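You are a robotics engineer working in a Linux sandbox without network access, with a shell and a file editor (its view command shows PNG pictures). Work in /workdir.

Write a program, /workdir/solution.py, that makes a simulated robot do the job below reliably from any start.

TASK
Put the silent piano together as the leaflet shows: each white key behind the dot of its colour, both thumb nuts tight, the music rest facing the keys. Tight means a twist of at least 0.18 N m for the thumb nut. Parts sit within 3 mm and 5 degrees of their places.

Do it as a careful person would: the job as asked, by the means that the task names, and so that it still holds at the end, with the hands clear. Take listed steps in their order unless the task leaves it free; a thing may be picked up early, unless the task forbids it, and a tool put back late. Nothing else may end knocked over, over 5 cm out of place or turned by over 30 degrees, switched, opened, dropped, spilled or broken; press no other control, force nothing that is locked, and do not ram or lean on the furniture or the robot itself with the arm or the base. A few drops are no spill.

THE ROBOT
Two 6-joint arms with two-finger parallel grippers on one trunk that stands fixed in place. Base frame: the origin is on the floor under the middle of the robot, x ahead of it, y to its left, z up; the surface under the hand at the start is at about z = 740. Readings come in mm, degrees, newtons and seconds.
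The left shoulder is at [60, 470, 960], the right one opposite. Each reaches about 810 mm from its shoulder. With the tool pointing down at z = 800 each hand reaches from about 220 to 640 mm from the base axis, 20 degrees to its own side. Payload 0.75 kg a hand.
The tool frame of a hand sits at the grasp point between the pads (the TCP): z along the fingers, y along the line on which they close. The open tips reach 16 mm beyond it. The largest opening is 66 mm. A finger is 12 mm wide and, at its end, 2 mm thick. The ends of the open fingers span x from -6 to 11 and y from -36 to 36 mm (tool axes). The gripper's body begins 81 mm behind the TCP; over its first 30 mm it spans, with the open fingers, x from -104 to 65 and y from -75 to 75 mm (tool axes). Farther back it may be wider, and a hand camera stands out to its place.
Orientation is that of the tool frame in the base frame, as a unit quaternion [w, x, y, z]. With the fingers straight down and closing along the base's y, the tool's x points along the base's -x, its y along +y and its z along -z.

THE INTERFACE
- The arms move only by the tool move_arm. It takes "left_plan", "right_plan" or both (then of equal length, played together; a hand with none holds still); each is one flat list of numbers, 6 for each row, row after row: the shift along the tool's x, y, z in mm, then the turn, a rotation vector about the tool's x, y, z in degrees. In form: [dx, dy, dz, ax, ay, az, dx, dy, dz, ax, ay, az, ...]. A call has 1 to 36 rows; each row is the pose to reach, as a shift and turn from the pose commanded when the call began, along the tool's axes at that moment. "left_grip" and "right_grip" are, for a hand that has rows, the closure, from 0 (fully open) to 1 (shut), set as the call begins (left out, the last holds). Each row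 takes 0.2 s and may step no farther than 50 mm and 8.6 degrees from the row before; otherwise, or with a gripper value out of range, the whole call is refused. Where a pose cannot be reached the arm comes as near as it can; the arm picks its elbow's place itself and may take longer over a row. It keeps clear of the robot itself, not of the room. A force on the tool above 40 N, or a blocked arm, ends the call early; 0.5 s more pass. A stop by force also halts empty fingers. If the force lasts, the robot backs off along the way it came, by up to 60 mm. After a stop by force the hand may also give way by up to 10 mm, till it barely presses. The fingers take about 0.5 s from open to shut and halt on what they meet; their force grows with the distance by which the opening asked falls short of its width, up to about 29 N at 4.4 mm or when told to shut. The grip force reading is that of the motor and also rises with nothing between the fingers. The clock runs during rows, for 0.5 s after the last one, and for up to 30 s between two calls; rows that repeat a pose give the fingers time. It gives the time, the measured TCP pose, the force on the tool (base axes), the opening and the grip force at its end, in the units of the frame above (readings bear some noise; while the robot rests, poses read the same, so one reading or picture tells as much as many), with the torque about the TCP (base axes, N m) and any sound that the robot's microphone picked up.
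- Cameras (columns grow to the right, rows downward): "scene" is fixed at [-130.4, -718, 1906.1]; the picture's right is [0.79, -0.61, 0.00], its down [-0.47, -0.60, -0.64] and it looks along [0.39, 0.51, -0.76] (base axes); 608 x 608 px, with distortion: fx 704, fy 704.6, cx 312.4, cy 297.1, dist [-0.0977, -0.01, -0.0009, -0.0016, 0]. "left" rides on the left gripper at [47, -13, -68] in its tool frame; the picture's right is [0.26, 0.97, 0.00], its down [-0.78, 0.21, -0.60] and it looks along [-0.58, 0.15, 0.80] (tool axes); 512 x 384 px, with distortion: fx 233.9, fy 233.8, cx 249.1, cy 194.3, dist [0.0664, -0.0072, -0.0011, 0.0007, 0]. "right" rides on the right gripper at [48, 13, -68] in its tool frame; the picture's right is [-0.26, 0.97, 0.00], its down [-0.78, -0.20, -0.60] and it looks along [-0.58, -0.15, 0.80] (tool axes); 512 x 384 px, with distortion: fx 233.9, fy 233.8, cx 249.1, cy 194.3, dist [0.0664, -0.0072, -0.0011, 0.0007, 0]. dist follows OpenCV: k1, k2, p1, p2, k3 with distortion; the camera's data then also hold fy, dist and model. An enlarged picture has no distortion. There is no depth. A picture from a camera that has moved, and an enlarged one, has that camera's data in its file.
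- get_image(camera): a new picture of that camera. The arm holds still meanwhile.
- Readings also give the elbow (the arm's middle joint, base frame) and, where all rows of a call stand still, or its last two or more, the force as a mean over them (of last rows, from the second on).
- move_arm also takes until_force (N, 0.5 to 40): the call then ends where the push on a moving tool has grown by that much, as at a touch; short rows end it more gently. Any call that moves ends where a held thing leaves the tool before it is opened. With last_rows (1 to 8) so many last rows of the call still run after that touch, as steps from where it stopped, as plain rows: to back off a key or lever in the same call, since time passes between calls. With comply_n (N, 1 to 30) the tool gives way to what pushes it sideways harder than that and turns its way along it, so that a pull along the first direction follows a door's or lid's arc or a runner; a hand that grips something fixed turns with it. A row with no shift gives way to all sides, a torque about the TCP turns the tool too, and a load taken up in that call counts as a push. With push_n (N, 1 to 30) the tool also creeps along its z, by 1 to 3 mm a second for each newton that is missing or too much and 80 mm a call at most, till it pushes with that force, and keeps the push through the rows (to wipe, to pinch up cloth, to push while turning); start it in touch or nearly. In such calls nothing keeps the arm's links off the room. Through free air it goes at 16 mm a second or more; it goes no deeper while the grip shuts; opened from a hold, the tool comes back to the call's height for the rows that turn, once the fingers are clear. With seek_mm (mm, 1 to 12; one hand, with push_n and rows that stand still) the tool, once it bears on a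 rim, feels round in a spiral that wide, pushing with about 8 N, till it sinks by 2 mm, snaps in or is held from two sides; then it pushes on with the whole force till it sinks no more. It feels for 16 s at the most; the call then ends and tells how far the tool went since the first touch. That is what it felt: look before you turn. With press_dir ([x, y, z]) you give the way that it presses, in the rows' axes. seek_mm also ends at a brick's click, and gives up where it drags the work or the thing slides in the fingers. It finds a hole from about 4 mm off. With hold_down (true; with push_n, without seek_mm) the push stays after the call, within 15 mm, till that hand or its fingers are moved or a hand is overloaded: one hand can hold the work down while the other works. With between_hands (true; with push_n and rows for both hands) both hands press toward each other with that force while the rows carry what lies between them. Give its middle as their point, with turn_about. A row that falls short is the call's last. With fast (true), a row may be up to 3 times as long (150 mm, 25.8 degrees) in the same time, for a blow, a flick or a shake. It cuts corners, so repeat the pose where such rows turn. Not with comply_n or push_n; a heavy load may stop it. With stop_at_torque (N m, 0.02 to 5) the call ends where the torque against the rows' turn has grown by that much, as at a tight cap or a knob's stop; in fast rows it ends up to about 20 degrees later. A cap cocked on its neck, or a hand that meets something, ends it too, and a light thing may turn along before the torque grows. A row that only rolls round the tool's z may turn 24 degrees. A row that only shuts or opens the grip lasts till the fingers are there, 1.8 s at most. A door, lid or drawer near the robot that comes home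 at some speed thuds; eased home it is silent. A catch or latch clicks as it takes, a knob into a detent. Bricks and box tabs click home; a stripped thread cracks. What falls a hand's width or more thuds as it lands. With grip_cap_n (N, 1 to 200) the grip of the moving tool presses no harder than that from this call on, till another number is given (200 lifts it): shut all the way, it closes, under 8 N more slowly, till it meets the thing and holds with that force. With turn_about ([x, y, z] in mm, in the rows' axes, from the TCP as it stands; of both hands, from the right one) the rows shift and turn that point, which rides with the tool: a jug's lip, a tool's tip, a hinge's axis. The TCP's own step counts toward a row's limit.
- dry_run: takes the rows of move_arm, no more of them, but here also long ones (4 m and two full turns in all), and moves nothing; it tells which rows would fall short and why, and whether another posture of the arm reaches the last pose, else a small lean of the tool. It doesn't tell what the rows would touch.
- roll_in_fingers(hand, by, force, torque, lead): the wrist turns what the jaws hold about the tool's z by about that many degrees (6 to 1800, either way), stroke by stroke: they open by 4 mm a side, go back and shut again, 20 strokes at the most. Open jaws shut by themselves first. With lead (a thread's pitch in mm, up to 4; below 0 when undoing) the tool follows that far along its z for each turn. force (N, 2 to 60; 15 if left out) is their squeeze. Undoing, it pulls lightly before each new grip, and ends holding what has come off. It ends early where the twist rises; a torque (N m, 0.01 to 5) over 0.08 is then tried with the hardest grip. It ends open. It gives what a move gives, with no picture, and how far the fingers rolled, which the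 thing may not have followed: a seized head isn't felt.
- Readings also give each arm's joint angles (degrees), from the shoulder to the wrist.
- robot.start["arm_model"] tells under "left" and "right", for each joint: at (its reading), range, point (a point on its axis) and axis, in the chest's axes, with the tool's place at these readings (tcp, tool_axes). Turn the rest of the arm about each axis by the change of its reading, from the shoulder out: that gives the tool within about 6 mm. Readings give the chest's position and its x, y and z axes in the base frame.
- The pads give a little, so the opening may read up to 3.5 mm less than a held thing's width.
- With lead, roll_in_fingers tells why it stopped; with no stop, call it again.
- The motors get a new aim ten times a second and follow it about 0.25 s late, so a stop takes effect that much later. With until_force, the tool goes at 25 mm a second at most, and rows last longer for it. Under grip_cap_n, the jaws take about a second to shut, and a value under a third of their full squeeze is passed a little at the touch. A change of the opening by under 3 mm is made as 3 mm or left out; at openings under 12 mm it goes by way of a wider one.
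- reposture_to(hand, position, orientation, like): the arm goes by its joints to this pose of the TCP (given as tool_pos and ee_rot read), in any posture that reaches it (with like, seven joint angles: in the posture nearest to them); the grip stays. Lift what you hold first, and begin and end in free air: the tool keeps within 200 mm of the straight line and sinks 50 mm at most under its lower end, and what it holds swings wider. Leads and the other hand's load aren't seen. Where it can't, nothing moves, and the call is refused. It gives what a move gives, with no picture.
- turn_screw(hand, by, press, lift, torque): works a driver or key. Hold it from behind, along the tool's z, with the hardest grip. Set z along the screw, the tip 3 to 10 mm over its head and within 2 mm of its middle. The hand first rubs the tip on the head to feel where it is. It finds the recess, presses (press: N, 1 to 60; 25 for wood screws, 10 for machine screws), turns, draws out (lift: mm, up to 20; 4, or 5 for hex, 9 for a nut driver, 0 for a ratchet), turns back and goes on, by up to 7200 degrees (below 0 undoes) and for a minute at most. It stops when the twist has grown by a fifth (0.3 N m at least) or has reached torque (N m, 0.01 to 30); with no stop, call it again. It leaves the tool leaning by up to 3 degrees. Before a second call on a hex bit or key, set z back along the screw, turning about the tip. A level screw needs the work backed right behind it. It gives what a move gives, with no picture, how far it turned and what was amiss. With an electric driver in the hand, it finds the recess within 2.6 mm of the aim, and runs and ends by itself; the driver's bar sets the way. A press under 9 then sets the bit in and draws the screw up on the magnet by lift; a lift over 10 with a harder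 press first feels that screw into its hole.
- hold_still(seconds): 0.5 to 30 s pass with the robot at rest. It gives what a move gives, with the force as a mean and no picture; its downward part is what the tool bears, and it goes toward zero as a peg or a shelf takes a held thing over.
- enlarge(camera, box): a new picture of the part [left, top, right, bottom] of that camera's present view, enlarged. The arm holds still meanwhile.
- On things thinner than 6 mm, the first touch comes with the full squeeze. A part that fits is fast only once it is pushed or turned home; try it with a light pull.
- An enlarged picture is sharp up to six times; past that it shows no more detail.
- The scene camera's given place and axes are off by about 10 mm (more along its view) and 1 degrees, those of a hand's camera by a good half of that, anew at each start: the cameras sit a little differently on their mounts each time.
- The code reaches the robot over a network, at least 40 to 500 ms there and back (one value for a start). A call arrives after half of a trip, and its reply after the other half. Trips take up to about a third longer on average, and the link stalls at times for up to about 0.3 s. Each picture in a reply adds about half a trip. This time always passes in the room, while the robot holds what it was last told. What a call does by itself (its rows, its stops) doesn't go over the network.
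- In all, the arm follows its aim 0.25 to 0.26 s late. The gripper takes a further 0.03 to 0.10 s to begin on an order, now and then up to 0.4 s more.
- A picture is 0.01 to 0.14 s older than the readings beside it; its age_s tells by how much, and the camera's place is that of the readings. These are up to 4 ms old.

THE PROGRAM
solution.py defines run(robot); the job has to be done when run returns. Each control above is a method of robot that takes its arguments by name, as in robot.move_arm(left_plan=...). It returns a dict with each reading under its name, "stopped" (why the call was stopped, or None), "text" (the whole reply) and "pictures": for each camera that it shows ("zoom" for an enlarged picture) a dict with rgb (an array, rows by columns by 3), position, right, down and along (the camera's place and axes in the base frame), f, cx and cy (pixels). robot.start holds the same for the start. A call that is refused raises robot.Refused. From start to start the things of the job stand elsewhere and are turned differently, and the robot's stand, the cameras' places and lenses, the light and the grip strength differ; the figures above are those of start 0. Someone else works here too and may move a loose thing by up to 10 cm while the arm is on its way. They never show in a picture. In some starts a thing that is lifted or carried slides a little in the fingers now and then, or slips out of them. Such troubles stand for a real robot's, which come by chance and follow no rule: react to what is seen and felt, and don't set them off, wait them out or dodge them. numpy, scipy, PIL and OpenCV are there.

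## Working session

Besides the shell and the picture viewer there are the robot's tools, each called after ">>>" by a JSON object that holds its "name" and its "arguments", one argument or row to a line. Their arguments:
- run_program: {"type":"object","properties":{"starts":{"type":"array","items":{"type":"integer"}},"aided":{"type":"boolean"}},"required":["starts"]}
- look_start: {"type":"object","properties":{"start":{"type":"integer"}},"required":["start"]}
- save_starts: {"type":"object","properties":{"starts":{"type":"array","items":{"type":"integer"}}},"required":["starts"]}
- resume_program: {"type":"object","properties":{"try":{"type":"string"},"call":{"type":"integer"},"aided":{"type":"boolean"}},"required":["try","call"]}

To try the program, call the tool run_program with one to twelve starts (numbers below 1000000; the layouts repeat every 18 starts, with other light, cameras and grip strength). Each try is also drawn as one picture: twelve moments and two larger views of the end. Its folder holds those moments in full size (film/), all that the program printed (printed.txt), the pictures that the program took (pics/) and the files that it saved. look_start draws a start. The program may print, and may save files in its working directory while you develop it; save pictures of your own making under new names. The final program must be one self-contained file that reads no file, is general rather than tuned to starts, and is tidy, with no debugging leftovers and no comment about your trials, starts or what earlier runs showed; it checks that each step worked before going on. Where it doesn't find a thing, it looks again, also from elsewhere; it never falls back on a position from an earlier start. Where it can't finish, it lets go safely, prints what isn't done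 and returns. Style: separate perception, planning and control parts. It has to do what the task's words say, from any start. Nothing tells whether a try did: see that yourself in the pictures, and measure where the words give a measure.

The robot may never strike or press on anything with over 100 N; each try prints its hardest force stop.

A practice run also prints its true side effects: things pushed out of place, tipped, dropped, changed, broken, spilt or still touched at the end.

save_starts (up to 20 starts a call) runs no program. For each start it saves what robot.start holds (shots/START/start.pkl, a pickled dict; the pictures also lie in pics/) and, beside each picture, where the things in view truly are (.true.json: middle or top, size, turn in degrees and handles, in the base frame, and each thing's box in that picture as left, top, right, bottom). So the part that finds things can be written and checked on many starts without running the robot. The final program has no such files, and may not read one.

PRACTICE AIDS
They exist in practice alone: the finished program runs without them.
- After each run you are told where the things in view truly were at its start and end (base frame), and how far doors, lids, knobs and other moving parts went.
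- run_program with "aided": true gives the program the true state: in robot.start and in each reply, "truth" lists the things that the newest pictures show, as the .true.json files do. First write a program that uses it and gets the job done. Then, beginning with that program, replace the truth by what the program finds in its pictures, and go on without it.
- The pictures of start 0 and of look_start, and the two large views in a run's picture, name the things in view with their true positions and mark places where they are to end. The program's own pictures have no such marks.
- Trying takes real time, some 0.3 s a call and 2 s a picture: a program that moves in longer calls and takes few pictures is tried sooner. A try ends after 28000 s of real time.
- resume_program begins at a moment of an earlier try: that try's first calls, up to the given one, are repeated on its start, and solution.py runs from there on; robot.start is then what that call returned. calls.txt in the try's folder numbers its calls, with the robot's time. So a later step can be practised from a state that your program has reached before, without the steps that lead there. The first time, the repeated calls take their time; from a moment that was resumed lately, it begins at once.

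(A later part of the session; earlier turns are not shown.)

```bash
cd /workdir && ls && wc -l src/* dev/* && cat build.sh && cat src/a_geometry.py src/b_parts.py
```

```text
__pycache__
build.sh
dev
pics
runs
shots
solution.py
src
start0
tmp
   184 src/a_geometry.py
   152 src/b_parts.py
   310 src/c_fit.py
   207 src/d_scene.py
   153 src/e_plan.py
   138 src/g_arm.py
    95 src/h_job.py
    59 dev/base.py
    29 dev/base2.py
   161 dev/c_fit0.py
    36 dev/coarse0.py
    13 dev/e1.py
    42 dev/e2.py
    18 dev/e3.py
    24 dev/e4.py
    32 dev/e5.py
    56 dev/geo.py
    19 dev/kin0.py
    15 dev/lib.py
    78 dev/model0.py
    15 dev/mont.py
    13 dev/plot.py
     8 dev/show.py
    34 dev/trace.py
    26 dev/vis0.py
  1917 total
#!/bin/sh
# ./build.sh [experiment]  -> solution.py
cd /workdir; cat src/*.py > solution.py
if [ -n "$1" ]; then cat dev/trace.py dev/$1.py >> solution.py; fi
python3 -m py_compile solution.py
import cv2
import numpy as np
from scipy.optimize import least_squares, linear_sum_assignment
from scipy.spatial.transform import Rotation

HANDS = ("left", "right")
UP = np.array([0.0, 0.0, 1.0])


# ======================================================================
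# Geometry.  Lengths are in mm; poses are 4 x 4 matrices.
# ======================================================================

def pose(position=(0, 0, 0), rotation=None):
    """One pose, or a stack of them for a stack of positions."""
    T = np.tile(np.eye(4), np.shape(position)[:-1] + (1, 1))
    T[..., :3, 3] = position
    if rotation is not None:
        T[..., :3, :3] = rotation
    return T


def turn(axis, degrees):
    """The pose that turns about the x, y or z axis."""
    c, s = np.cos(np.radians(degrees)), np.sin(np.radians(degrees))
    i, j = {"x": (1, 2), "y": (2, 0), "z": (0, 1)}[axis]
    T = np.eye(4)
    T[i, i], T[i, j], T[j, i], T[j, j] = c, -s, s, c
    return T


def shift(x=0.0, y=0.0, z=0.0):
    return pose((x, y, z))


def inverse(T):
    return pose(-T[:3, :3].T @ T[:3, 3], T[:3, :3].T)


def apply(T, points):
    return np.asarray(points, float) @ T[:3, :3].T + T[:3, 3]


def from_vector(v):
    """The pose of a shift (mm) and a rotation vector (degrees)."""
    return pose(v[..., :3], Rotation.from_rotvec(np.radians(v[..., 3:])).as_matrix())


def to_vector(T):
    return np.r_[T[:3, 3], np.degrees(Rotation.from_matrix(T[:3, :3]).as_rotvec())]


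def between(A, B, fraction):
    """The pose that far along the straight way from A to B."""
    return A @ from_vector(to_vector(inverse(A) @ B) * fraction)


def gap(A, B):
    """Distance (mm) and angle (degrees) between two poses."""
    v = to_vector(inverse(A) @ B)
    return np.linalg.norm(v[:3]), np.linalg.norm(v[3:])


def yaw_of(T):
    return np.degrees(np.arctan2(T[1, 0], T[0, 0]))


def lean_of(T):
    return np.degrees(np.arccos(np.clip(T[2, 2], -1, 1)))


def wrap(degrees):
    return (degrees + 180.0) % 360.0 - 180.0


def unit(v):
    return v / np.maximum(np.linalg.norm(v, axis=-1, keepdims=True), 1e-9)


def orthonormal(R):
    u, _, vt = np.linalg.svd(R)
    return u @ vt


def adjoint(T):
    """Takes a small shift and turn given in T's axes to the axes that T is given in."""
    A = np.zeros((6, 6))
    A[:3, :3] = A[3:, 3:] = T[:3, :3]
    A[:3, 3:] = np.cross(T[:3, 3], T[:3, :3], axisb=0, axisc=0) * np.radians(1)
    return A


def spread_of(*deviations):
    """The covariance of a pose with these deviations in x, y, z (mm) and about them (degrees)."""
    return np.diag(np.square(np.ravel(deviations)).astype(float))


def grid(*axes):
    return np.stack(np.meshgrid(*axes, indexing="ij"), axis=-1).reshape(-1, len(axes))


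def pointing(position, yaw=0.0, tilt=0.0, roll=0.0):
    """A tool pose with the fingers down, the camera toward `yaw` and the tips tilted that way."""
    return pose(position) @ turn("z", yaw) @ turn("x", roll) @ turn("y", -tilt) @ turn("x", 180)


class Chain:
    """Kinematics of one arm with its elbow up.

    `errors` holds what the readings don't tell: six joint offsets, the camera's
    misplacement on its mount and the shoulder's misplacement on the trunk.
    """

    LOW = np.array([-120.0, -100.0, 14.0, -150.0, 14.0, -172.0])
    HIGH = np.array([120.0, 68.0, 160.0, 150.0, 122.0, 172.0])
    AXES = (2, 1, 1, 2, 1, 2)
    CRANK, UPPER, FORE, HAND = 59.55, 300.0, 300.0, 199.7

    def __init__(self, shoulder, mount=None):
        self.shoulder = np.asarray(shoulder, float)
        self.mount = mount
        self.errors = np.zeros(18)

    def base(self):
        return pose(self.shoulder) @ from_vector(self.errors[12:])

    def frames(self, q):
        """The frames of the six joints and of the tool."""
        links = (shift(), shift(), shift(self.CRANK, 0, self.UPPER), shift(0, 0, self.FORE), shift(), shift())
        frames, T = [], self.base()
        for link, axis, angle in zip(links, self.AXES, q + self.errors[:6]):
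            T = T @ link @ turn("xyz"[axis], angle)
            frames.append(T)
        return frames + [T @ shift(0, 0, self.HAND)]

    def tool(self, q):
        return self.frames(q)[-1]

    def camera_in_tool(self):
        return self.mount @ from_vector(self.errors[6:12])

    def camera(self, q):
        return self.tool(q) @ self.camera_in_tool()

    def jacobian(self, q, at):
        """How a frame `at` that rides on the hand moves, in its own axes, with each joint."""
        return np.stack([adjoint(inverse(at) @ frame)[:, 3 + axis]
                         for frame, axis in zip(self.frames(q), self.AXES)], axis=1)

    def sensitivity(self, q):
        """How the camera moves, in its own axes, with each of the errors."""
        camera = self.camera(q)
        return np.hstack([self.jacobian(q, camera), np.eye(6), adjoint(inverse(camera) @ self.base())])

    def joints(self, T):
        """Joint angles for one tool pose or a stack of them; NaN where the arm is too short."""
        T = inverse(self.base()) @ T
        x, y, z = np.moveaxis(T[..., :3, 3] - self.HAND * T[..., :3, 2], -1, 0)
        upper, crank = np.hypot(self.CRANK, self.UPPER), np.arctan2(self.CRANK, self.UPPER)
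        span = np.sqrt(x * x + y * y + z * z)
        with np.errstate(invalid="ignore"):
            bend = np.arccos((span ** 2 - upper ** 2 - self.FORE ** 2) / (2 * upper * self.FORE))
            lift = np.arctan2(np.hypot(x, y), z) \
                - np.arccos((span ** 2 + upper ** 2 - self.FORE ** 2) / (2 * upper * span))
        waist, pitch = np.arctan2(y, x), lift + bend
        c, s, cp, sp = np.cos(waist), np.sin(waist), np.cos(pitch), np.sin(pitch)
        forearm = np.stack([np.stack([c * cp, s * cp, -sp], -1), np.stack([-s, c, 0 * c], -1),
                            np.stack([c * sp, s * sp, cp], -1)], -2)
        R = forearm @ T[..., :3, :3]
        angles = [waist, lift - crank, bend + crank, np.arctan2(R[..., 1, 2], R[..., 0, 2]),
                  np.arccos(np.clip(R[..., 2, 2], -1, 1)), np.arctan2(R[..., 2, 1], -R[..., 2, 0])]
        return np.degrees(np.stack(angles, -1)) - self.errors[:6]

    def slack(self, q):
        """Degrees to the nearest joint limit; negative beyond it."""
        return np.nan_to_num(np.minimum(q - self.LOW, self.HIGH - q).min(-1), nan=-99.0)

    def gravity(self, q):
        """The torque (N m) that the arm's weight puts on each joint."""
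        frames = self.frames(q)
        masses = ((1, (30, 0, 200), 0.8), (2, (0, 0, 130), 0.55), (4, (0, 0, 30), 0.3), (5, (-10, 0, 100), 0.6))
        return np.array([sum(np.cross(apply(frames[link], middle) - frame[:3, 3], -9.8e-3 * mass * UP) @ frame[:3, axis]
                             for link, middle, mass in masses if link >= joint)
                         for joint, (frame, axis) in enumerate(zip(frames, self.AXES))])


# ======================================================================
# The parts: their shapes, colours and places on the bed
# ======================================================================

TABLE, IVORY, WOOD, EBONY, WALNUT, FELT, BRASS, STEEL, LEAD, HOLE, UNKNOWN, DOT = range(12)
DOT_NAMES = ("red", "orange", "yellow", "green", "teal", "blue", "purple", "pink")
COLOURS = np.array([
    (100, 122, 141), (214, 215, 213), (186, 163, 115), (56, 56, 54), (108, 85, 67), (152, 73, 75),
    (175, 145, 60), (185, 186, 186), (132, 133, 132), (30, 22, 15), (100, 100, 100),
    (170, 82, 80), (212, 148, 90), (218, 203, 100), (90, 145, 92), (76, 148, 150), (72, 104, 164),
    (122, 94, 156), (212, 158, 176)], np.float32)

TABLE_Z = 740.0
PIN_X = np.r_[-30.8 - 13.99 * np.arange(4, -1, -1), -23.5 + 94 / 7 * (np.arange(7) + 0.5), 82.25]
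WHITE_PINS, BLACK_PINS = (0, 2, 4, 5, 7, 9, 11, 12), (1, 3, 6, 8, 10)
PIN_Y, PIN_PITCH, PIN_TOP, KEY_SEAT, KEY_HEIGHT = 20.0, 74.0, 41.5, 23.5, 15.0
STUD_X, STUD_Y, STUD_TOP, RAIL_SEAT, RAIL_HEIGHT = 109.0, 43.0, 65.0, 43.0, 12.0
PEG_X, PEG_TOP = 48.0, 24.0
NUT_SIZE, NUT_HEIGHT = 24.0, 12.0
DOT_Y = -114.0


class Solid:
    """A box or an upright cylinder of one material."""

    def __init__(self, frame, half, material, round=False, edges=True, bevel=0.0):
        self.frame, self.from_part = frame, inverse(frame)
        self.half, self.material = np.asarray(half, float), material
        self.round, self.edges, self.bevel = round, edges, bevel

    def moved(self, T):
        return Solid(T @ self.frame, self.half, self.material, self.round, self.edges, self.bevel)

    def corners(self):
        return apply(self.frame, grid((-1, 1), (-1, 1), (-1, 1)) * self.half)

    def outline(self):
        """Points on the edges, in units of the half sizes, and the edges' directions there."""
        if not self.edges:
            return np.zeros((0, 3)), np.zeros((0, 3))
        if self.round:
            a = np.linspace(0, 2 * np.pi, max(12, int(self.half[0] * 3)), endpoint=False)
            return np.c_[np.cos(a), np.sin(a), np.ones_like(a)], np.c_[-np.sin(a), np.cos(a), 0 * a]
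        points, tangents = [], []
        for axis in range(3):
            steps = np.linspace(-1, 1, int(self.half[axis] / 1.6) + 1)[1:-1]
            points.append(np.roll(grid(steps, (-1, 1), (-1, 1)), axis, axis=1))
            tangents.append(np.tile(np.eye(3)[axis], (len(points[-1]), 1)))
        return np.concatenate(points), np.concatenate(tangents)


def box(x, y, z, material, edges=True, bevel=0.0):
    low, high = np.array([x, y, z], float).T
    return Solid(pose((low + high) / 2), np.abs(high - low) / 2, material, False, edges, bevel)


def post(x, y, z, diameter, material, edges=True):
    return Solid(shift(x, y, sum(z) / 2), (diameter / 2, diameter / 2, (z[1] - z[0]) / 2), material, True, edges)


def disc(x, y, z, diameter, material):
    return post(x, y, (z - 0.5, z + 0.05), diameter, material)


class Shape:
    """A rigid body made of solids, with the points of its edges."""

    def __init__(self, solids):
        self.solids = solids
        points, tangents, outward, sizes, bevels = [], [], [], [], []
        for solid in solids:
            at, along = solid.outline()
            points.append(apply(solid.frame, at * solid.half))
            tangents.append(along @ solid.frame[:3, :3].T)
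            outward.append((at * (1 - np.abs(along))) @ solid.frame[:3, :3].T)
            sizes.append(np.full(len(at), 2 * solid.half[0] if solid.round else 99.0))
            bevels.append(np.full(len(at), solid.bevel))
        self.points, self.tangents, self.outward, self.sizes, self.bevels = map(
            np.concatenate, (points, tangents, outward, sizes, bevels))
        corners = np.concatenate([solid.corners() for solid in solids])
        self.low, self.high = corners.min(0), corners.max(0)
        self.middle, self.extent = (self.high + self.low) / 2, (self.high - self.low) / 2


def bed_shape():
    """The key bed: x runs to the player's right, y from the dots to the back."""
    inner = (-95.5, 95.5)
    solids = [box((-122, 122), (-140, 140), (0, 10.5), WALNUT, bevel=1.5),
              box(inner, (-140, -117), (0, 22), WALNUT, bevel=1.5),
              box(inner, (-102, -84), (10.5, 14.3), FELT)]
    for y in ((15, 25), (88, 126)):
        solids += [box(inner, y, (10.5, KEY_SEAT - 1.5), WALNUT, False), box(inner, y, (KEY_SEAT - 1.5, KEY_SEAT), FELT)]
    for side in (-1, 1):
        cheek = (side * 95.5, side * 122)
        solids += [box(cheek, (-140, 27), (0, 31.4), WALNUT, bevel=1.5),
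                   box(cheek, (27, 140), (0, RAIL_SEAT), WALNUT, bevel=1.5),
                   post(side * STUD_X, STUD_Y, (RAIL_SEAT, STUD_TOP), 6, UNKNOWN, False)]
    solids += [disc((i - 3.5) * 23.5, -128.3, 22, 17, DOT + i) for i in range(8)]
    solids += [post(x, y, (KEY_SEAT, PIN_TOP), 4, UNKNOWN, False) for x in PIN_X for y in (PIN_Y, PIN_Y + PIN_PITCH)]
    return Shape(solids)


def head_offset(note):
    return (note - 3.5) * 23.5 - PIN_X[WHITE_PINS[note]]


def key_tail(width):
    """The wooden half of a key, whose origin is under its front hole."""
    return [box((-width / 2, width / 2), (-8, 111), (0, KEY_HEIGHT), WOOD, bevel=0.4),
            disc(0, 0, KEY_HEIGHT, 4.5, HOLE), disc(0, PIN_PITCH, KEY_HEIGHT, 4.5, HOLE),
            disc(0, 91, KEY_HEIGHT, 8.6, LEAD), disc(0, 103, KEY_HEIGHT, 8.6, LEAD)]


def white_key_shape(note):
    width, head = 13.4 if note < 3 else 12.7 if note < 7 else 22.5, head_offset(note)
    return Shape(key_tail(width) + [
        box((-width / 2, width / 2), (-87, -8), (0, KEY_HEIGHT), IVORY, bevel=0.4),
        box((head - 11.25, head + 11.25), (-134, -87), (0, KEY_HEIGHT), IVORY, bevel=0.4),
        disc(head, DOT_Y, KEY_HEIGHT, 16.5, DOT + note)])


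def black_key_shape():
    return Shape(key_tail(12.6) + [box((-6.3, 6.3), (-85, -8), (0, KEY_HEIGHT), EBONY, bevel=0.4),
                                   box((-5, 5), (-82, -8), (KEY_HEIGHT, 26), EBONY, bevel=0.4)])


def rail_shape():
    solids = [box((-122, 122), (-14, 14), (0, RAIL_HEIGHT), WALNUT, bevel=1.0)]
    for side in (-1, 1):
        solids += [disc(side * STUD_X, 0, RAIL_HEIGHT, 7.5, HOLE),
                   post(side * PEG_X, 0, (RAIL_HEIGHT, PEG_TOP), 6, UNKNOWN, False)]
    return Shape(solids)


def nut_shape():
    return Shape([post(0, 0, (0, NUT_HEIGHT), NUT_SIZE, BRASS), disc(0, 0, NUT_HEIGHT, 6.3, HOLE)])


def rest_shape():
    """The music rest, whose origin is midway between its holes; its ledge faces -y."""
    board = box((-72, 72), (0, 5), (0, 76), WOOD, bevel=0.6).moved(shift(0, 6, 10) @ turn("x", -12))
    return Shape([box((-72, 72), (-11, 11), (0, 10), WOOD, bevel=0.6), board]
                 + [disc(side * PEG_X, 0, 10, 7, HOLE) for side in (-1, 1)])


def finger_corners(opening):
    """For each finger, in the tool's axes, the corners of a hull around it."""
    levels = (((-1.5, 8.5), (0, 2), 16), ((-20, 20), (1, 18), -25), ((-27, 24), (2, 23), -42), ((-27, 22), (2, 23), -56))
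    section = [(x, y, z) for xs, ys, z in levels for x in xs for y in ys]
    return [(np.array(section, float) + (0, opening / 2, 0)) * (1, side, 1) for side in (-1, 1)]
```

```bash
cd /workdir && cat src/c_fit.py
```

```text
# ======================================================================
# Perception: pictures, and finding a shape in one
# ======================================================================

def tone(rgb):
    """Colour as two log ratios and a log brightness, each scaled by how much it tells."""
    logs = np.log(np.maximum(rgb, 0) + np.float32(10))
    r, g, b = logs[..., 0], logs[..., 1], logs[..., 2]
    return np.stack([(r - b) * 0.8, (2 * g - r - b) * 0.7, (r + g + b) * 0.2], axis=-1)


def table_colour(rgb):
    """The colour of the lit table top in a raw picture, or None if little of it shows."""
    pixels = cv2.blur(np.asarray(rgb, np.float32), (5, 5))[::4, ::4].reshape(-1, 3)
    tones = tone(pixels)
    pixels = pixels[(tones[:, 0] < -0.1) & (np.abs(tones[:, 1]) < 0.15) & (tones[:, 2] > 2.5)]
    if len(pixels) < 600:
        return None
    return np.median(pixels[pixels.sum(1) >= np.percentile(pixels.sum(1), 40)], axis=0)


class Picture:
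    """An undistorted picture from a hand's camera; `pose` takes camera axes to the base frame."""

    LOOKS = {TABLE: [COLOURS[TABLE] * k for k in (0.55, 0.8, 1.1)],
             IVORY: [COLOURS[IVORY] * k for k in (0.8, 1.05)],
             WOOD: [COLOURS[WOOD] * k for k in (0.75, 1.05)],
             EBONY: [COLOURS[EBONY] * k for k in (0.45, 0.8, 1.3, 2.0)],
             WALNUT: [COLOURS[WALNUT] * k for k in (0.6, 0.85, 1.1)] + [(122, 108, 98)],
             FELT: [COLOURS[FELT] * k for k in (0.75, 1.05)],
             BRASS: [(95, 78, 32), (135, 112, 48), (185, 155, 70), (225, 205, 125), (225, 220, 185), (220, 220, 220)]}

    def __init__(self, data, hand, q, opening, gain):
        self.hand, self.q, self.opening = hand, q, opening
        self.rgb = np.asarray(data["rgb"], np.float32) * np.float32(gain)
        self.smooth = cv2.GaussianBlur(self.rgb, (0, 0), 0.8)
        self.f = float(data["f"])
        self.centre = np.array([data["cx"], data["cy"]], float)
        self.height, self.width = self.rgb.shape[:2]
        self.pose = self.blind = self._odds = None

    def place(self, chain, margin):
        """Take the camera's pose from the arm's kinematics and blank out the fingers."""
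        self.pose = chain.camera(self.q)
        mask = np.zeros((self.height, self.width), np.uint8)
        for corners in finger_corners(self.opening):
            pixels = self.project(apply(inverse(chain.camera_in_tool()), corners))
            cv2.fillConvexPoly(mask, cv2.convexHull(np.clip(pixels, -9000, 9000).astype(np.int32)), 1)
        self.blind = cv2.dilate(mask, np.ones((2 * margin + 1,) * 2, np.uint8)) > 0
        self._odds = None

    def odds(self):
        """For each material a map of how much a pixel looks like it: +1 to -1, and 0 where hidden."""
        if self._odds is None:
            tones = tone(self.smooth)
            distances = [np.min([np.linalg.norm(tones - tone(np.float32(look)), axis=2) for look in looks], axis=0)
                         for looks in self.LOOKS.values()]
            self._odds = np.clip(1.9 - np.array(distances) / 0.1, -1, 1) * ~self.blind
            self._odds[:, [0, -1]] = self._odds[:, :, [0, -1]] = 0
        return self._odds

    def project(self, points):
        """Pixels of points given in the camera's axes."""
        return points[..., :2] / np.maximum(points[..., 2:], 1e-3) * self.f + self.centre

    def pixels_of(self, points):
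        return self.project(apply(inverse(self.pose), points))

    def rays(self, pixels):
        """Directions in the base frame, scaled to unit depth."""
        flat = (pixels - self.centre) / self.f
        return np.concatenate([flat, np.ones_like(flat[..., :1])], axis=-1) @ self.pose[:3, :3].T

    def cells(self, pixels):
        """Row and column of the nearest pixel in the picture."""
        return (np.clip(pixels[..., 1] + 0.5, 0, self.height - 1).astype(np.intp),
                np.clip(pixels[..., 0] + 0.5, 0, self.width - 1).astype(np.intp))

    def shows(self, pixels, border=2):
        v, u = self.cells(pixels)
        return (u >= border) & (v >= border) & (u < self.width - border) & (v < self.height - border) & ~self.blind[v, u]

    def sample(self, pixels):
        pixels = pixels.astype(np.float32)
        return cv2.remap(self.smooth, pixels[..., 0], pixels[..., 1], cv2.INTER_LINEAR, borderMode=cv2.BORDER_REPLICATE)


def cast(bodies, origin, directions):
    """First hit of rays on (shape, pose) bodies: depth, material, upward part of the normal, body."""
    count = len(directions)
    depth, material = np.full(count, np.inf), np.full(count, TABLE)
    upward, owner = np.ones(count), np.full(count, -1)
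    for index, (shape, T) in enumerate(bodies):
        o, d = apply(inverse(T), origin), directions @ T[:3, :3]
        near, far = slabs(o - shape.middle, d.T, shape.extent)
        rays = np.nonzero((near.max(0) < far.min(0)) & (far.min(0) > 0) & (near.max(0) < depth))[0]
        d = d[rays].T
        for solid in shape.solids if len(rays) else ():
            so, sd = apply(solid.from_part, o), solid.from_part[:3, :3] @ d
            near, far = slabs(so, sd, solid.half)
            if solid.round:
                a, b = np.maximum((sd[:2] ** 2).sum(0), 1e-18), so[:2] @ sd[:2]
                root = np.sqrt(np.maximum(b * b - a * (so[:2] @ so[:2] - solid.half[0] ** 2), 0))
                near[:2], far[:2] = (-b - root) / a, (-b + root) / a
            enter = near.max(0)
            hit = np.nonzero((enter < far.min(0)) & (enter > 0) & (enter < depth[rays]))[0]
            if len(hit):
                face, which = near[:, hit].argmax(0), rays[hit]
                depth[which], material[which], owner[which] = enter[hit], solid.material, index
                upward[which] = (T[2, :3] @ solid.frame[:3, :3])[face] * -np.sign(sd[face, hit])
    return depth, material, upward, owner


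def slabs(origin, directions, half):
    """Where rays enter and leave the three slabs of a box."""
    inverted = 1 / np.where(np.abs(directions) < 1e-9, 1e-9, directions)
    a, b = (-half - origin)[:, None] * inverted, (half - origin)[:, None] * inverted
    return np.minimum(a, b), np.maximum(a, b)


class Template:
    """Spots on top of a shape and on the table around it, each with the material it should show."""

    COUNT = 240

    def __init__(self, shape):
        step = np.clip(shape.extent[:2].min() / 50, 1.0, 2.5)
        xs, ys = (np.arange(shape.low[i] - 12, shape.high[i] + 12, step) for i in (0, 1))
        plan, sky = grid(xs, ys), 1e4
        depth, material, _, _ = cast([(shape, np.eye(4))], sky * UP, np.c_[plan / sky, -np.ones(len(plan))])
        height = np.where(material == TABLE, 0.6 * min(shape.high[2], 15.0), sky - depth)
        labels, rng = material.reshape(len(xs), len(ys)), np.random.default_rng(0)
        pools = {}
        for kind in range(BRASS + 1):
            inside = cv2.distanceTransform((labels == kind).astype(np.uint8), cv2.DIST_L2, 3).ravel() * step
            pool = np.nonzero((inside > 6) & (inside < 10) if kind == TABLE else inside > 3)[0]
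            if len(pool):
                pools[kind] = pool
        self.materials = np.resize(list(pools), self.COUNT)
        chosen = np.array([rng.choice(pools[kind]) for kind in self.materials])
        self.points = np.c_[plan[chosen], height[chosen]].astype(np.float32)
        self.around_origin = [kind for kind, pool in pools.items() if np.linalg.norm(plan[pool], axis=1).min() < 22]
        self.step = np.clip(shape.extent[:2].min() / 4, 3.0, 8.0)
        self.yaws = np.arange(0.0, 360.0, 3.0 if shape.extent.max() > 30 else 360.0)

    def pixels(self, picture, poses, count=COUNT):
        to_camera = (inverse(picture.pose) @ poses).astype(np.float32)
        return picture.project(self.points[:count] @ np.swapaxes(to_camera[..., :3, :3], -1, -2)
                               + to_camera[..., None, :3, 3])

    def score(self, picture, poses, count=COUNT):
        return picture.odds()[(self.materials[:count], *picture.cells(self.pixels(picture, poses, count)))].mean(-1)

    def support(self, picture, T):
        """For each of the shape's own materials, the share of its spots in view and how well they agree."""
        pixels = self.pixels(picture, T)
        shown, odds = picture.shows(pixels), picture.odds()[(self.materials, *picture.cells(pixels))]
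        groups = [self.materials == kind for kind in set(self.materials) - {TABLE}]
        return (np.array([shown[group].mean() for group in groups]),
                min((odds[shown & group].mean() for group in groups if (shown & group).sum() > 9), default=0.0))

    def polish(self, picture, T, spread, rounds=7):
        """Climb to the best pose within `spread` by sampling ever closer around the best samples."""
        rng, mean, scatter = np.random.default_rng(0), np.zeros(6), 1.5 * spread
        stiffness = np.linalg.inv(spread + 1e-6 * np.eye(6))
        for _ in range(rounds):
            moves = rng.multivariate_normal(mean, scatter, 400, check_valid="ignore")
            scores = self.score(picture, T @ from_vector(moves)) - 0.002 * ((moves @ stiffness) * moves).sum(1)
            best = moves[np.argsort(-scores)[:30]]
            mean, scatter = best.mean(0), np.cov(best.T) + 0.1 * scatter
        return T @ from_vector(mean)

    def candidates(self, picture, level, wanted, limit):
        """The best distinct poses, lying at height `level`, at places for which `wanted` holds."""
        xs, ys = np.arange(120, 900, self.step), np.arange(-800, 800, self.step)
        places = grid(xs, ys, [level])
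        odds = picture.odds()[(slice(None), *picture.cells(picture.pixels_of(places + 14 * UP)))]
        likely, near = wanted(places), np.ones((int(40 / self.step) | 1,) * 2, np.uint8)
        for kind in self.around_origin:
            likely &= cv2.dilate((odds[kind] > 0.3).reshape(len(xs), len(ys)).astype(np.uint8), near).ravel() > 0
        places, turns = places[likely], np.stack([turn("z", yaw) for yaw in self.yaws])
        kept = [np.zeros((0, 4, 4))]
        for start in range(0, len(places), 400):
            poses = (pose(places[start:start + 400])[:, None] @ turns).reshape(-1, 4, 4)
            kept.append(poses[self.score(picture, poses, 15) > 0.1])
        poses = np.concatenate(kept)
        poses = poses[np.argsort(-self.score(picture, poses, 48))[:4000]]
        scores, found = self.score(picture, poses), []
        while len(found) < limit and len(poses) and scores.max() > 0.18:
            best = poses[scores.argmax()]
            found.append(best)
            apart = np.linalg.norm(poses[:, :3, 3] - best[:3, 3], axis=1) > 20
            scores[~apart & (poses[:, :3, 0] @ best[:3, 0] > 0)] = -1
        return found


class Edges:
    """The points of one body's edges that a picture should show, with the colours on both sides."""

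    def __init__(self, picture, shape, T, others):
        to_camera = inverse(picture.pose) @ T
        points = apply(to_camera, shape.points)
        pixels = picture.project(points)
        along = picture.project(points + 0.05 * shape.tangents @ to_camera[:3, :3].T) - pixels
        normals = unit(along[:, ::-1] * [1, -1])
        scale = picture.f / np.maximum(points[:, 2], 1.0)
        keep = (points[:, 2] > 20) & picture.shows(pixels + 3 * normals) & picture.shows(pixels - 3 * normals)
        ids = np.nonzero(keep & (np.linalg.norm(along, axis=1) > 0.02 * scale) & (shape.sizes * scale > 5))[0]
        probes = pixels[ids, None] + np.array([-2.5, -0.4, 0.4, 2.5])[:, None] * normals[ids, None]
        hits = cast([(shape, T)] + others, picture.pose[:3, 3], picture.rays(probes).reshape(-1, 3))
        depth, material, upward, owner = (values.reshape(-1, 4) for values in hits)
        ahead, slack = points[ids, 2, None] - depth[:, 1:3], 0.5 + 3.0 / scale[ids, None]
        seen = (ahead < slack).all(1) & ((np.abs(ahead) < slack) & (owner[:, 1:3] == 0)).any(1)
        colours = COLOURS[material] * (0.5 + 0.5 * np.clip(upward, 0, 1))[..., None]
        for shiny in (EBONY, BRASS):
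            tops = (material == shiny) & (upward > 0.8) & (owner == 0)
            if tops[:, ::3].sum() > 8:
                colours[tops] = np.median(picture.smooth[picture.cells(probes[:, ::3][tops[:, ::3]])], axis=0)
        steps = np.linalg.norm(np.diff(tone(colours), axis=1), axis=2)
        plain = np.maximum(steps[:, 0], steps[:, 2]) < 0.45 * steps[:, 1]
        across = unit(np.cross(shape.tangents[ids], shape.points[ids] - inverse(to_camera)[:3, 3]))
        jut = (shape.outward[ids] * across).sum(1)
        good = seen & plain & (steps[:, 1] > 0.2) & (material != UNKNOWN).all(1)
        good &= (np.abs(jut) >= 1) | (shape.bevels[ids] < 0.7)
        inset = across * (np.sign(jut) * np.maximum(np.abs(jut) - 1, 0) * shape.bevels[ids])[:, None]
        self.picture, self.ids = picture, ids[good]
        self.points, self.normals = shape.points[self.ids] - inset[good], normals[self.ids]
        self.colours = colours[good][:, 1:3]
        self.found = self.targets = None

    def search(self, T, reach):
        """Find each point's edge within `reach` pixels of where the pose puts it."""
        picture, side = self.picture, 4
        pixels = picture.pixels_of(apply(T, self.points))
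        steps = np.arange(-round(2 * reach) - side, round(2 * reach) + side + 1) * 0.5
        probes = pixels[:, None] + steps[:, None] * self.normals[:, None]
        profile = picture.sample(probes)
        tones, wanted = tone(profile), tone(self.colours)
        before, after, step = tones[:, :-2 * side], tones[:, 2 * side:], wanted[:, 1] - wanted[:, 0]
        amount = ((after - before) * step[:, None]).sum(2) / (step ** 2).sum(1)[:, None]
        likeness = (unit(after - before) * unit(step)[:, None]).sum(2)
        oddness = np.minimum(np.linalg.norm(before - wanted[:, :1], axis=2), 1.0) \
            + np.minimum(np.linalg.norm(after - wanted[:, 1:], axis=2), 1.0)
        slope = ((profile[:, side + 1:-side + 1] - profile[:, side - 1:-side - 1])
                 * unit(self.colours[:, 1] - self.colours[:, 0])[:, None]).sum(2)
        peak = np.zeros_like(slope, bool)
        peak[:, 1:-1] = (slope[:, 1:-1] >= slope[:, :-2]) & (slope[:, 1:-1] > slope[:, 2:]) & (slope[:, 1:-1] > 1.5)
        shown = picture.shows(probes, 1)
        usable = peak & (amount > 0.3) & (likeness > 0.6) & shown[:, :-2 * side] & shown[:, 2 * side:]
        score = np.minimum(amount, 1.0) - 0.7 * oddness - 0.4 * np.abs(steps[side:-side]) / reach
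        best = np.clip(np.where(usable, score, -9).argmax(1), 1, slope.shape[1] - 2)
        rows = np.arange(len(best))
        a, b, c = slope[rows, best - 1], slope[rows, best], slope[rows, best + 1]
        offset = steps[best + side] + 0.25 * (a - c) / np.minimum(a - 2 * b + c, -1e-6)
        self.found = usable[rows, best]
        self.targets = (pixels + offset[:, None] * self.normals)[self.found]

    def misses(self, T):
        """How far (pixels) each found edge lies from where the pose puts it, and how that changes with it."""
        to_camera = inverse(self.picture.pose) @ T
        points, normals = self.points[self.found], self.normals[self.found]
        seen = apply(to_camera, points)
        misses = ((self.picture.project(seen) - self.targets) * normals).sum(1)
        slopes = np.c_[normals, -(normals * seen[:, :2]).sum(1) / seen[:, 2]] * self.picture.f / seen[:, 2:]
        slopes = slopes @ to_camera[:3, :3]
        return misses, np.c_[slopes, np.cross(points, slopes) * np.radians(1)]


class Fit:
    """A shape moved from a guess onto its edges in a picture, as far as `spread` lets it."""

    def __init__(self, picture, shape, guess, spread, others, start=None, reaches=(5.0, 3.0, 1.5)):
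        self.pose, self.share, self.count, self.spread = guess if start is None else start, 0.0, 0, spread
        stiffness = np.linalg.inv(spread)
        for reach in reaches:
            self.edges = Edges(picture, shape, self.pose, others)
            if len(self.edges.ids) < 10:
                self.share = 0.0
                return
            self.edges.search(self.pose, reach * max(1.0, picture.f / 400))
            for width in np.geomspace(reach / 2, max(reach / 5, 0.5), 5) * max(1.0, picture.f / 400):
                misses, slopes = self.edges.misses(self.pose)
                weights = 0.5 / (1 + (misses / width) ** 2) ** 1.5
                self.information, self.gradient = slopes.T @ (slopes * weights[:, None]), slopes.T @ (weights * misses)
                self.spread = np.linalg.inv(self.information + stiffness)
                step = -self.spread @ (self.gradient + stiffness @ to_vector(inverse(guess) @ self.pose))
                self.pose = self.pose @ from_vector(step)
                self.gradient = self.gradient + self.information @ step
            self.count = int((np.abs(misses) < max(1.0, picture.f / 400)).sum())
            self.share = self.count / len(self.edges.ids)

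    def doubt(self):
        """The standard deviation (mm) of the place, sideways."""
        return np.sqrt(np.linalg.eigvalsh(self.spread[:2, :2])[-1])


def dot_colour(picture, T):
    """Which dot a white key at about this pose carries; None if its head doesn't show."""
    pixels = picture.pixels_of(apply(T, grid(np.arange(-10.0, 11), DOT_Y + np.arange(-8.0, 9), [KEY_HEIGHT])))
    if not picture.shows(pixels).all():
        return None
    tones = tone(picture.smooth[picture.cells(pixels)])
    hues = tones[:, :2] - np.median(tones[tones[:, 2] >= np.percentile(tones[:, 2], 85), :2], axis=0)
    hues = hues[(np.linalg.norm(hues, axis=1) > 0.09) & (np.linalg.norm(tones - tone(COLOURS[TABLE]), axis=1) > 0.1)]
    if len(hues) < 60:
        return None
    votes = np.bincount((unit(hues) @ unit(tone(COLOURS[DOT:])[:, :2]).T).argmax(1), minlength=8)
    return int(votes.argmax()) if votes.max() > 0.5 * len(hues) else None
```

```bash
cd /workdir && cat src/d_scene.py
```

```text
# ======================================================================
# Perception: calibrating the arms, and keeping track of the parts
# ======================================================================

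class Calibration:
    """Finds the arms' errors from repeated sightings of parts that lie still on the table."""

    PRIOR = np.array([0.5, 0.5, 0.5, 1.4, 1.6, 2.0, 4.0, 5.0, 4.0, 0.4, 0.4, 0.4, 2.0, 2.0, 2.5, 0.3, 0.5, 0.1])
    MODEL_ERROR = spread_of(0.3, 0.3, 0.5, 0.2, 0.2, 0.1)
    PLANAR = [0, 1, 5]

    def __init__(self, chains):
        self.chains, self.landmarks, self.sightings = chains, [], []
        self.covariance = np.diag(np.tile(self.PRIOR, 2) ** 2)

    def new_landmark(self, T):
        self.landmarks.append(shift(*T[:2, 3], TABLE_Z) @ turn("z", yaw_of(T)))
        self.covariance = np.pad(self.covariance, (0, 3))
        self.covariance[-3:, -3:] = spread_of(30, 30, 10)
        return len(self.landmarks) - 1

    def add(self, picture, landmark, fit):
        values, axes = np.linalg.eigh(fit.information)
        values = np.maximum(values, 1e-6)
        noise = axes @ np.diag(1 / values) @ axes.T + self.MODEL_ERROR
        seen = inverse(picture.pose) @ fit.pose
        offset = axes @ (axes.T @ fit.gradient / values)
        self.sightings.append((picture, landmark, seen, np.linalg.inv(np.linalg.cholesky(noise)), offset))

    def slopes(self, hand, q, T, landmark=None):
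        """How a thing at T seems to move, in its own axes, with each unknown."""
        chain, first = self.chains[hand], 18 * HANDS.index(hand)
        slopes = np.zeros((6, len(self.covariance)))
        slopes[:, first:first + 18] = -adjoint(inverse(T) @ chain.camera(q)) @ chain.sensitivity(q)
        if landmark is not None:
            slopes[self.PLANAR, 36 + 3 * landmark + np.arange(3)] = 1
        return slopes

    def spread(self, hand, q, T, landmark=None):
        slopes = self.slopes(hand, q, T, landmark)
        return slopes @ self.covariance @ slopes.T

    def doubt(self, hand):
        """The standard deviation (mm) of a camera's place on its hand, the worst way."""
        first = 18 * HANDS.index(hand) + 6
        return np.sqrt(np.linalg.eigvalsh(self.covariance[first:first + 3, first:first + 3])[-1])

    def solve(self):
        stiffness = np.r_[np.tile(self.PRIOR, 2), np.full(3 * len(self.landmarks), 50.0)] ** -2
        for round_ in range(4):
            errors = np.concatenate([self.chains[hand].errors for hand in HANDS])
            normal, pull = np.diag(stiffness), stiffness * np.pad(errors, (0, len(stiffness) - 36))
            for picture, landmark, seen, root, offset in self.sightings:
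                T = self.landmarks[landmark]
                miss = root @ (to_vector(inverse(self.chains[picture.hand].camera(picture.q) @ seen) @ T) + offset)
                slopes = root @ self.slopes(picture.hand, picture.q, T, landmark)
                weight = 1 / (1 + miss @ miss / 12) if round_ else 1.0
                normal += weight * slopes.T @ slopes
                pull += weight * slopes.T @ miss
            self.covariance = np.linalg.inv(normal)
            step = -self.covariance @ pull
            for hand, change in zip(HANDS, step[:36].reshape(2, 18)):
                self.chains[hand].errors += change
            for index, (x, y, yaw) in enumerate(step[36:].reshape(-1, 3)):
                self.landmarks[index] = self.landmarks[index] @ shift(x, y) @ turn("z", yaw)


class Part:
    """A thing of the kit. `pose` is None while it is not known where it is."""

    def __init__(self, name, kind, shape, note=None):
        self.name, self.kind, self.shape, self.note = name, kind, shape, note
        self.template = Template(shape)
        self.pose = self.landmark = self.holder = self.in_hand = self.seat = None

    def loose(self):
        return self.holder is None and self.seat is None

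    def covers(self, points, margin=0.0):
        """Which points lie over the part, seen from above."""
        local = apply(inverse(self.pose), points) - self.shape.middle
        return (np.abs(local[..., :2]) < self.shape.extent[:2] + margin).all(-1)


class TableMap:
    """Where the table top is, and what stands tall behind the bed (the leaflet)."""

    CELL = 5.0
    XS, YS = np.arange(100.0, 1000.0, CELL), np.arange(-850.0, 850.0, CELL)
    CELLS = grid(XS, YS, [TABLE_Z])

    def __init__(self, pictures, scene):
        bare = np.zeros(len(self.CELLS), bool)
        for picture in pictures:
            picture.pose = scene.chains[picture.hand].camera(picture.q)
            bare |= (picture.odds()[TABLE][picture.cells(picture.pixels_of(self.CELLS))] > 0.5) \
                & (np.linalg.norm(self.CELLS - picture.pose[:3, 3], axis=1) < 750)
        bare = cv2.morphologyEx(self.image(bare), cv2.MORPH_OPEN, np.ones((3, 3), np.uint8))
        parts = self.image(np.any([part.covers(self.CELLS, 18) for part in scene.parts if part.pose is not None], axis=0))
        _, labels = cv2.connectedComponents(bare | parts)
        patch = np.isin(labels, labels[parts > 0])
        top = np.zeros_like(bare)
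        cv2.fillConvexPoly(top, cv2.convexHull(cv2.findNonZero(bare * patch)), 1)
        self.inland = self.CELL * (cv2.distanceTransform(top, cv2.DIST_L2, 3) - cv2.distanceTransform(1 - top, cv2.DIST_L2, 3))
        behind = self.CELLS - scene.bed.pose[:3, 3]
        unexplained = self.image((behind[:, 0] > 130) & (np.abs(behind[:, 1]) < 380)) & (1 - (bare | parts))
        tall = cv2.morphologyEx(unexplained, cv2.MORPH_OPEN, np.ones((9, 9), np.uint8))
        self.heights = np.minimum(5 * self.CELL * cv2.distanceTransform(tall, cv2.DIST_L2, 3), 450)

    def image(self, cells):
        return cells.reshape(len(self.XS), len(self.YS)).astype(np.uint8)

    def from_edge(self, points):
        """How far inside the table's edge points lie."""
        i = np.clip((points[..., 0] - self.XS[0]) / self.CELL + 0.5, 0, len(self.XS) - 1).astype(int)
        j = np.clip((points[..., 1] - self.YS[0]) / self.CELL + 0.5, 0, len(self.YS) - 1).astype(int)
        return self.inland[i, j]


class Scene:
    """What is known of the table and the parts on it."""

    AT_REST = spread_of(2.0, 2.0, 0.7, 0.25, 0.25, 1.0)
    ROUGH = spread_of(3.0, 4.0, 0.1, 0.1, 0.1, 2.0)

    def __init__(self, chains):
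        self.chains, self.calibration, self.table = chains, Calibration(chains), None
        self.bed = Part("key bed", "bed", bed_shape())
        self.whites = [Part(f"{name} key", "white", white_key_shape(note), note) for note, name in enumerate(DOT_NAMES)]
        self.blacks = [Part("black key", "black", black_key_shape()) for _ in BLACK_PINS]
        self.rail, self.rest = Part("key rail", "rail", rail_shape()), Part("music rest", "rest", rest_shape())
        self.nuts = [Part("thumb nut", "nut", nut_shape()) for _ in range(2)]
        self.parts = [self.bed, *self.whites, *self.blacks, self.rail, self.rest, *self.nuts]

    def missing(self):
        return [part for part in self.parts if part.pose is None]

    def bodies(self, without=None):
        return [(part.shape, part.pose) for part in self.parts
                if part is not without and part.pose is not None and part.seat is None]

    def track(self, picture, part, spread):
        """Fit a part near where it is thought to be. Returns the fit if it is good, and
        whether the picture shows that the part is gone."""
        others = self.bodies(part)
        blur = np.sqrt(spread[0, 0] + spread[1, 1] + 4 * spread[5, 5])
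        start = part.template.polish(picture, part.pose, spread) if blur > 4 else None
        shown, _ = part.template.support(picture, part.pose if start is None else start)
        if shown.max() < 0.3:
            return None, False
        fit = Fit(picture, part.shape, part.pose, spread, others, start)
        _, agreement = part.template.support(picture, fit.pose)
        if fit.share > 0.55 and agreement > 0.2:
            return fit, False
        return None, shown.mean() > 0.5 and len(fit.edges.ids) > 25 and fit.share < 0.35 and agreement < 0

    def discover(self, picture, kind):
        """Look all over a picture for the missing parts of a kind; yields each with its fit."""
        missing = [part for part in self.missing() if part.kind == kind]
        known = [part for part in self.parts if part.pose is not None and part.holder is None]

        def free(places):
            near = np.linalg.norm(places - picture.pose[:3, 3], axis=1) < 520
            return near & ~np.any([part.covers(places) for part in known] or [~near], axis=0)

        model = self.whites[1] if kind == "white" else missing[0]
        for guess in model.template.candidates(picture, TABLE_Z, free, len(missing) + 3):
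            spread = self.ROUGH + self.calibration.spread(picture.hand, picture.q, guess)
            start = model.template.polish(picture, guess, spread)
            note = dot_colour(picture, start) if kind == "white" else None
            part = next((part for part in missing if part.note == note and part.pose is None), None)
            if part is None or any(other.pose is not None and other.covers(start[:3, 3]) for other in missing):
                continue
            fit = Fit(picture, part.shape, guess, 4 * spread, self.bodies(part), start)
            shown, agreement = part.template.support(picture, fit.pose)
            if fit.share > 0.62 and agreement > 0.3 and shown.min() > 0.3 and shown.mean() > 0.45:
                part.pose = fit.pose
                yield part, fit

    def study(self, picture):
        """Use a picture of the untouched table to calibrate the arms and to find the parts."""
        calibration = self.calibration
        for kinds in (("bed",), ("white", "black", "rail", "rest", "nut")):
            self.settle(picture)
            for part in [part for part in self.parts if part.kind in kinds and part.pose is not None]:
                spread = calibration.spread(picture.hand, picture.q, part.pose, part.landmark)
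                fit, gone = self.track(picture, part, 2 * spread + self.AT_REST / 4)
                if fit:
                    calibration.add(picture, part.landmark, fit)
                elif gone:
                    part.pose = None
            for kind in kinds:
                if any(part.kind == kind for part in self.missing()) and (kind == "bed" or self.bed.pose is not None):
                    for part, fit in self.discover(picture, kind):
                        part.landmark = calibration.new_landmark(fit.pose)
                        calibration.add(picture, part.landmark, fit)
            calibration.solve()
        self.settle(picture)

    def settle(self, picture):
        """Bring the parts and a picture's camera up to date with the calibration."""
        for part in self.parts:
            if part.pose is not None:
                part.pose = self.calibration.landmarks[part.landmark]
        picture.place(self.chains[picture.hand], int(4 + 3 * self.calibration.doubt(picture.hand)))
```

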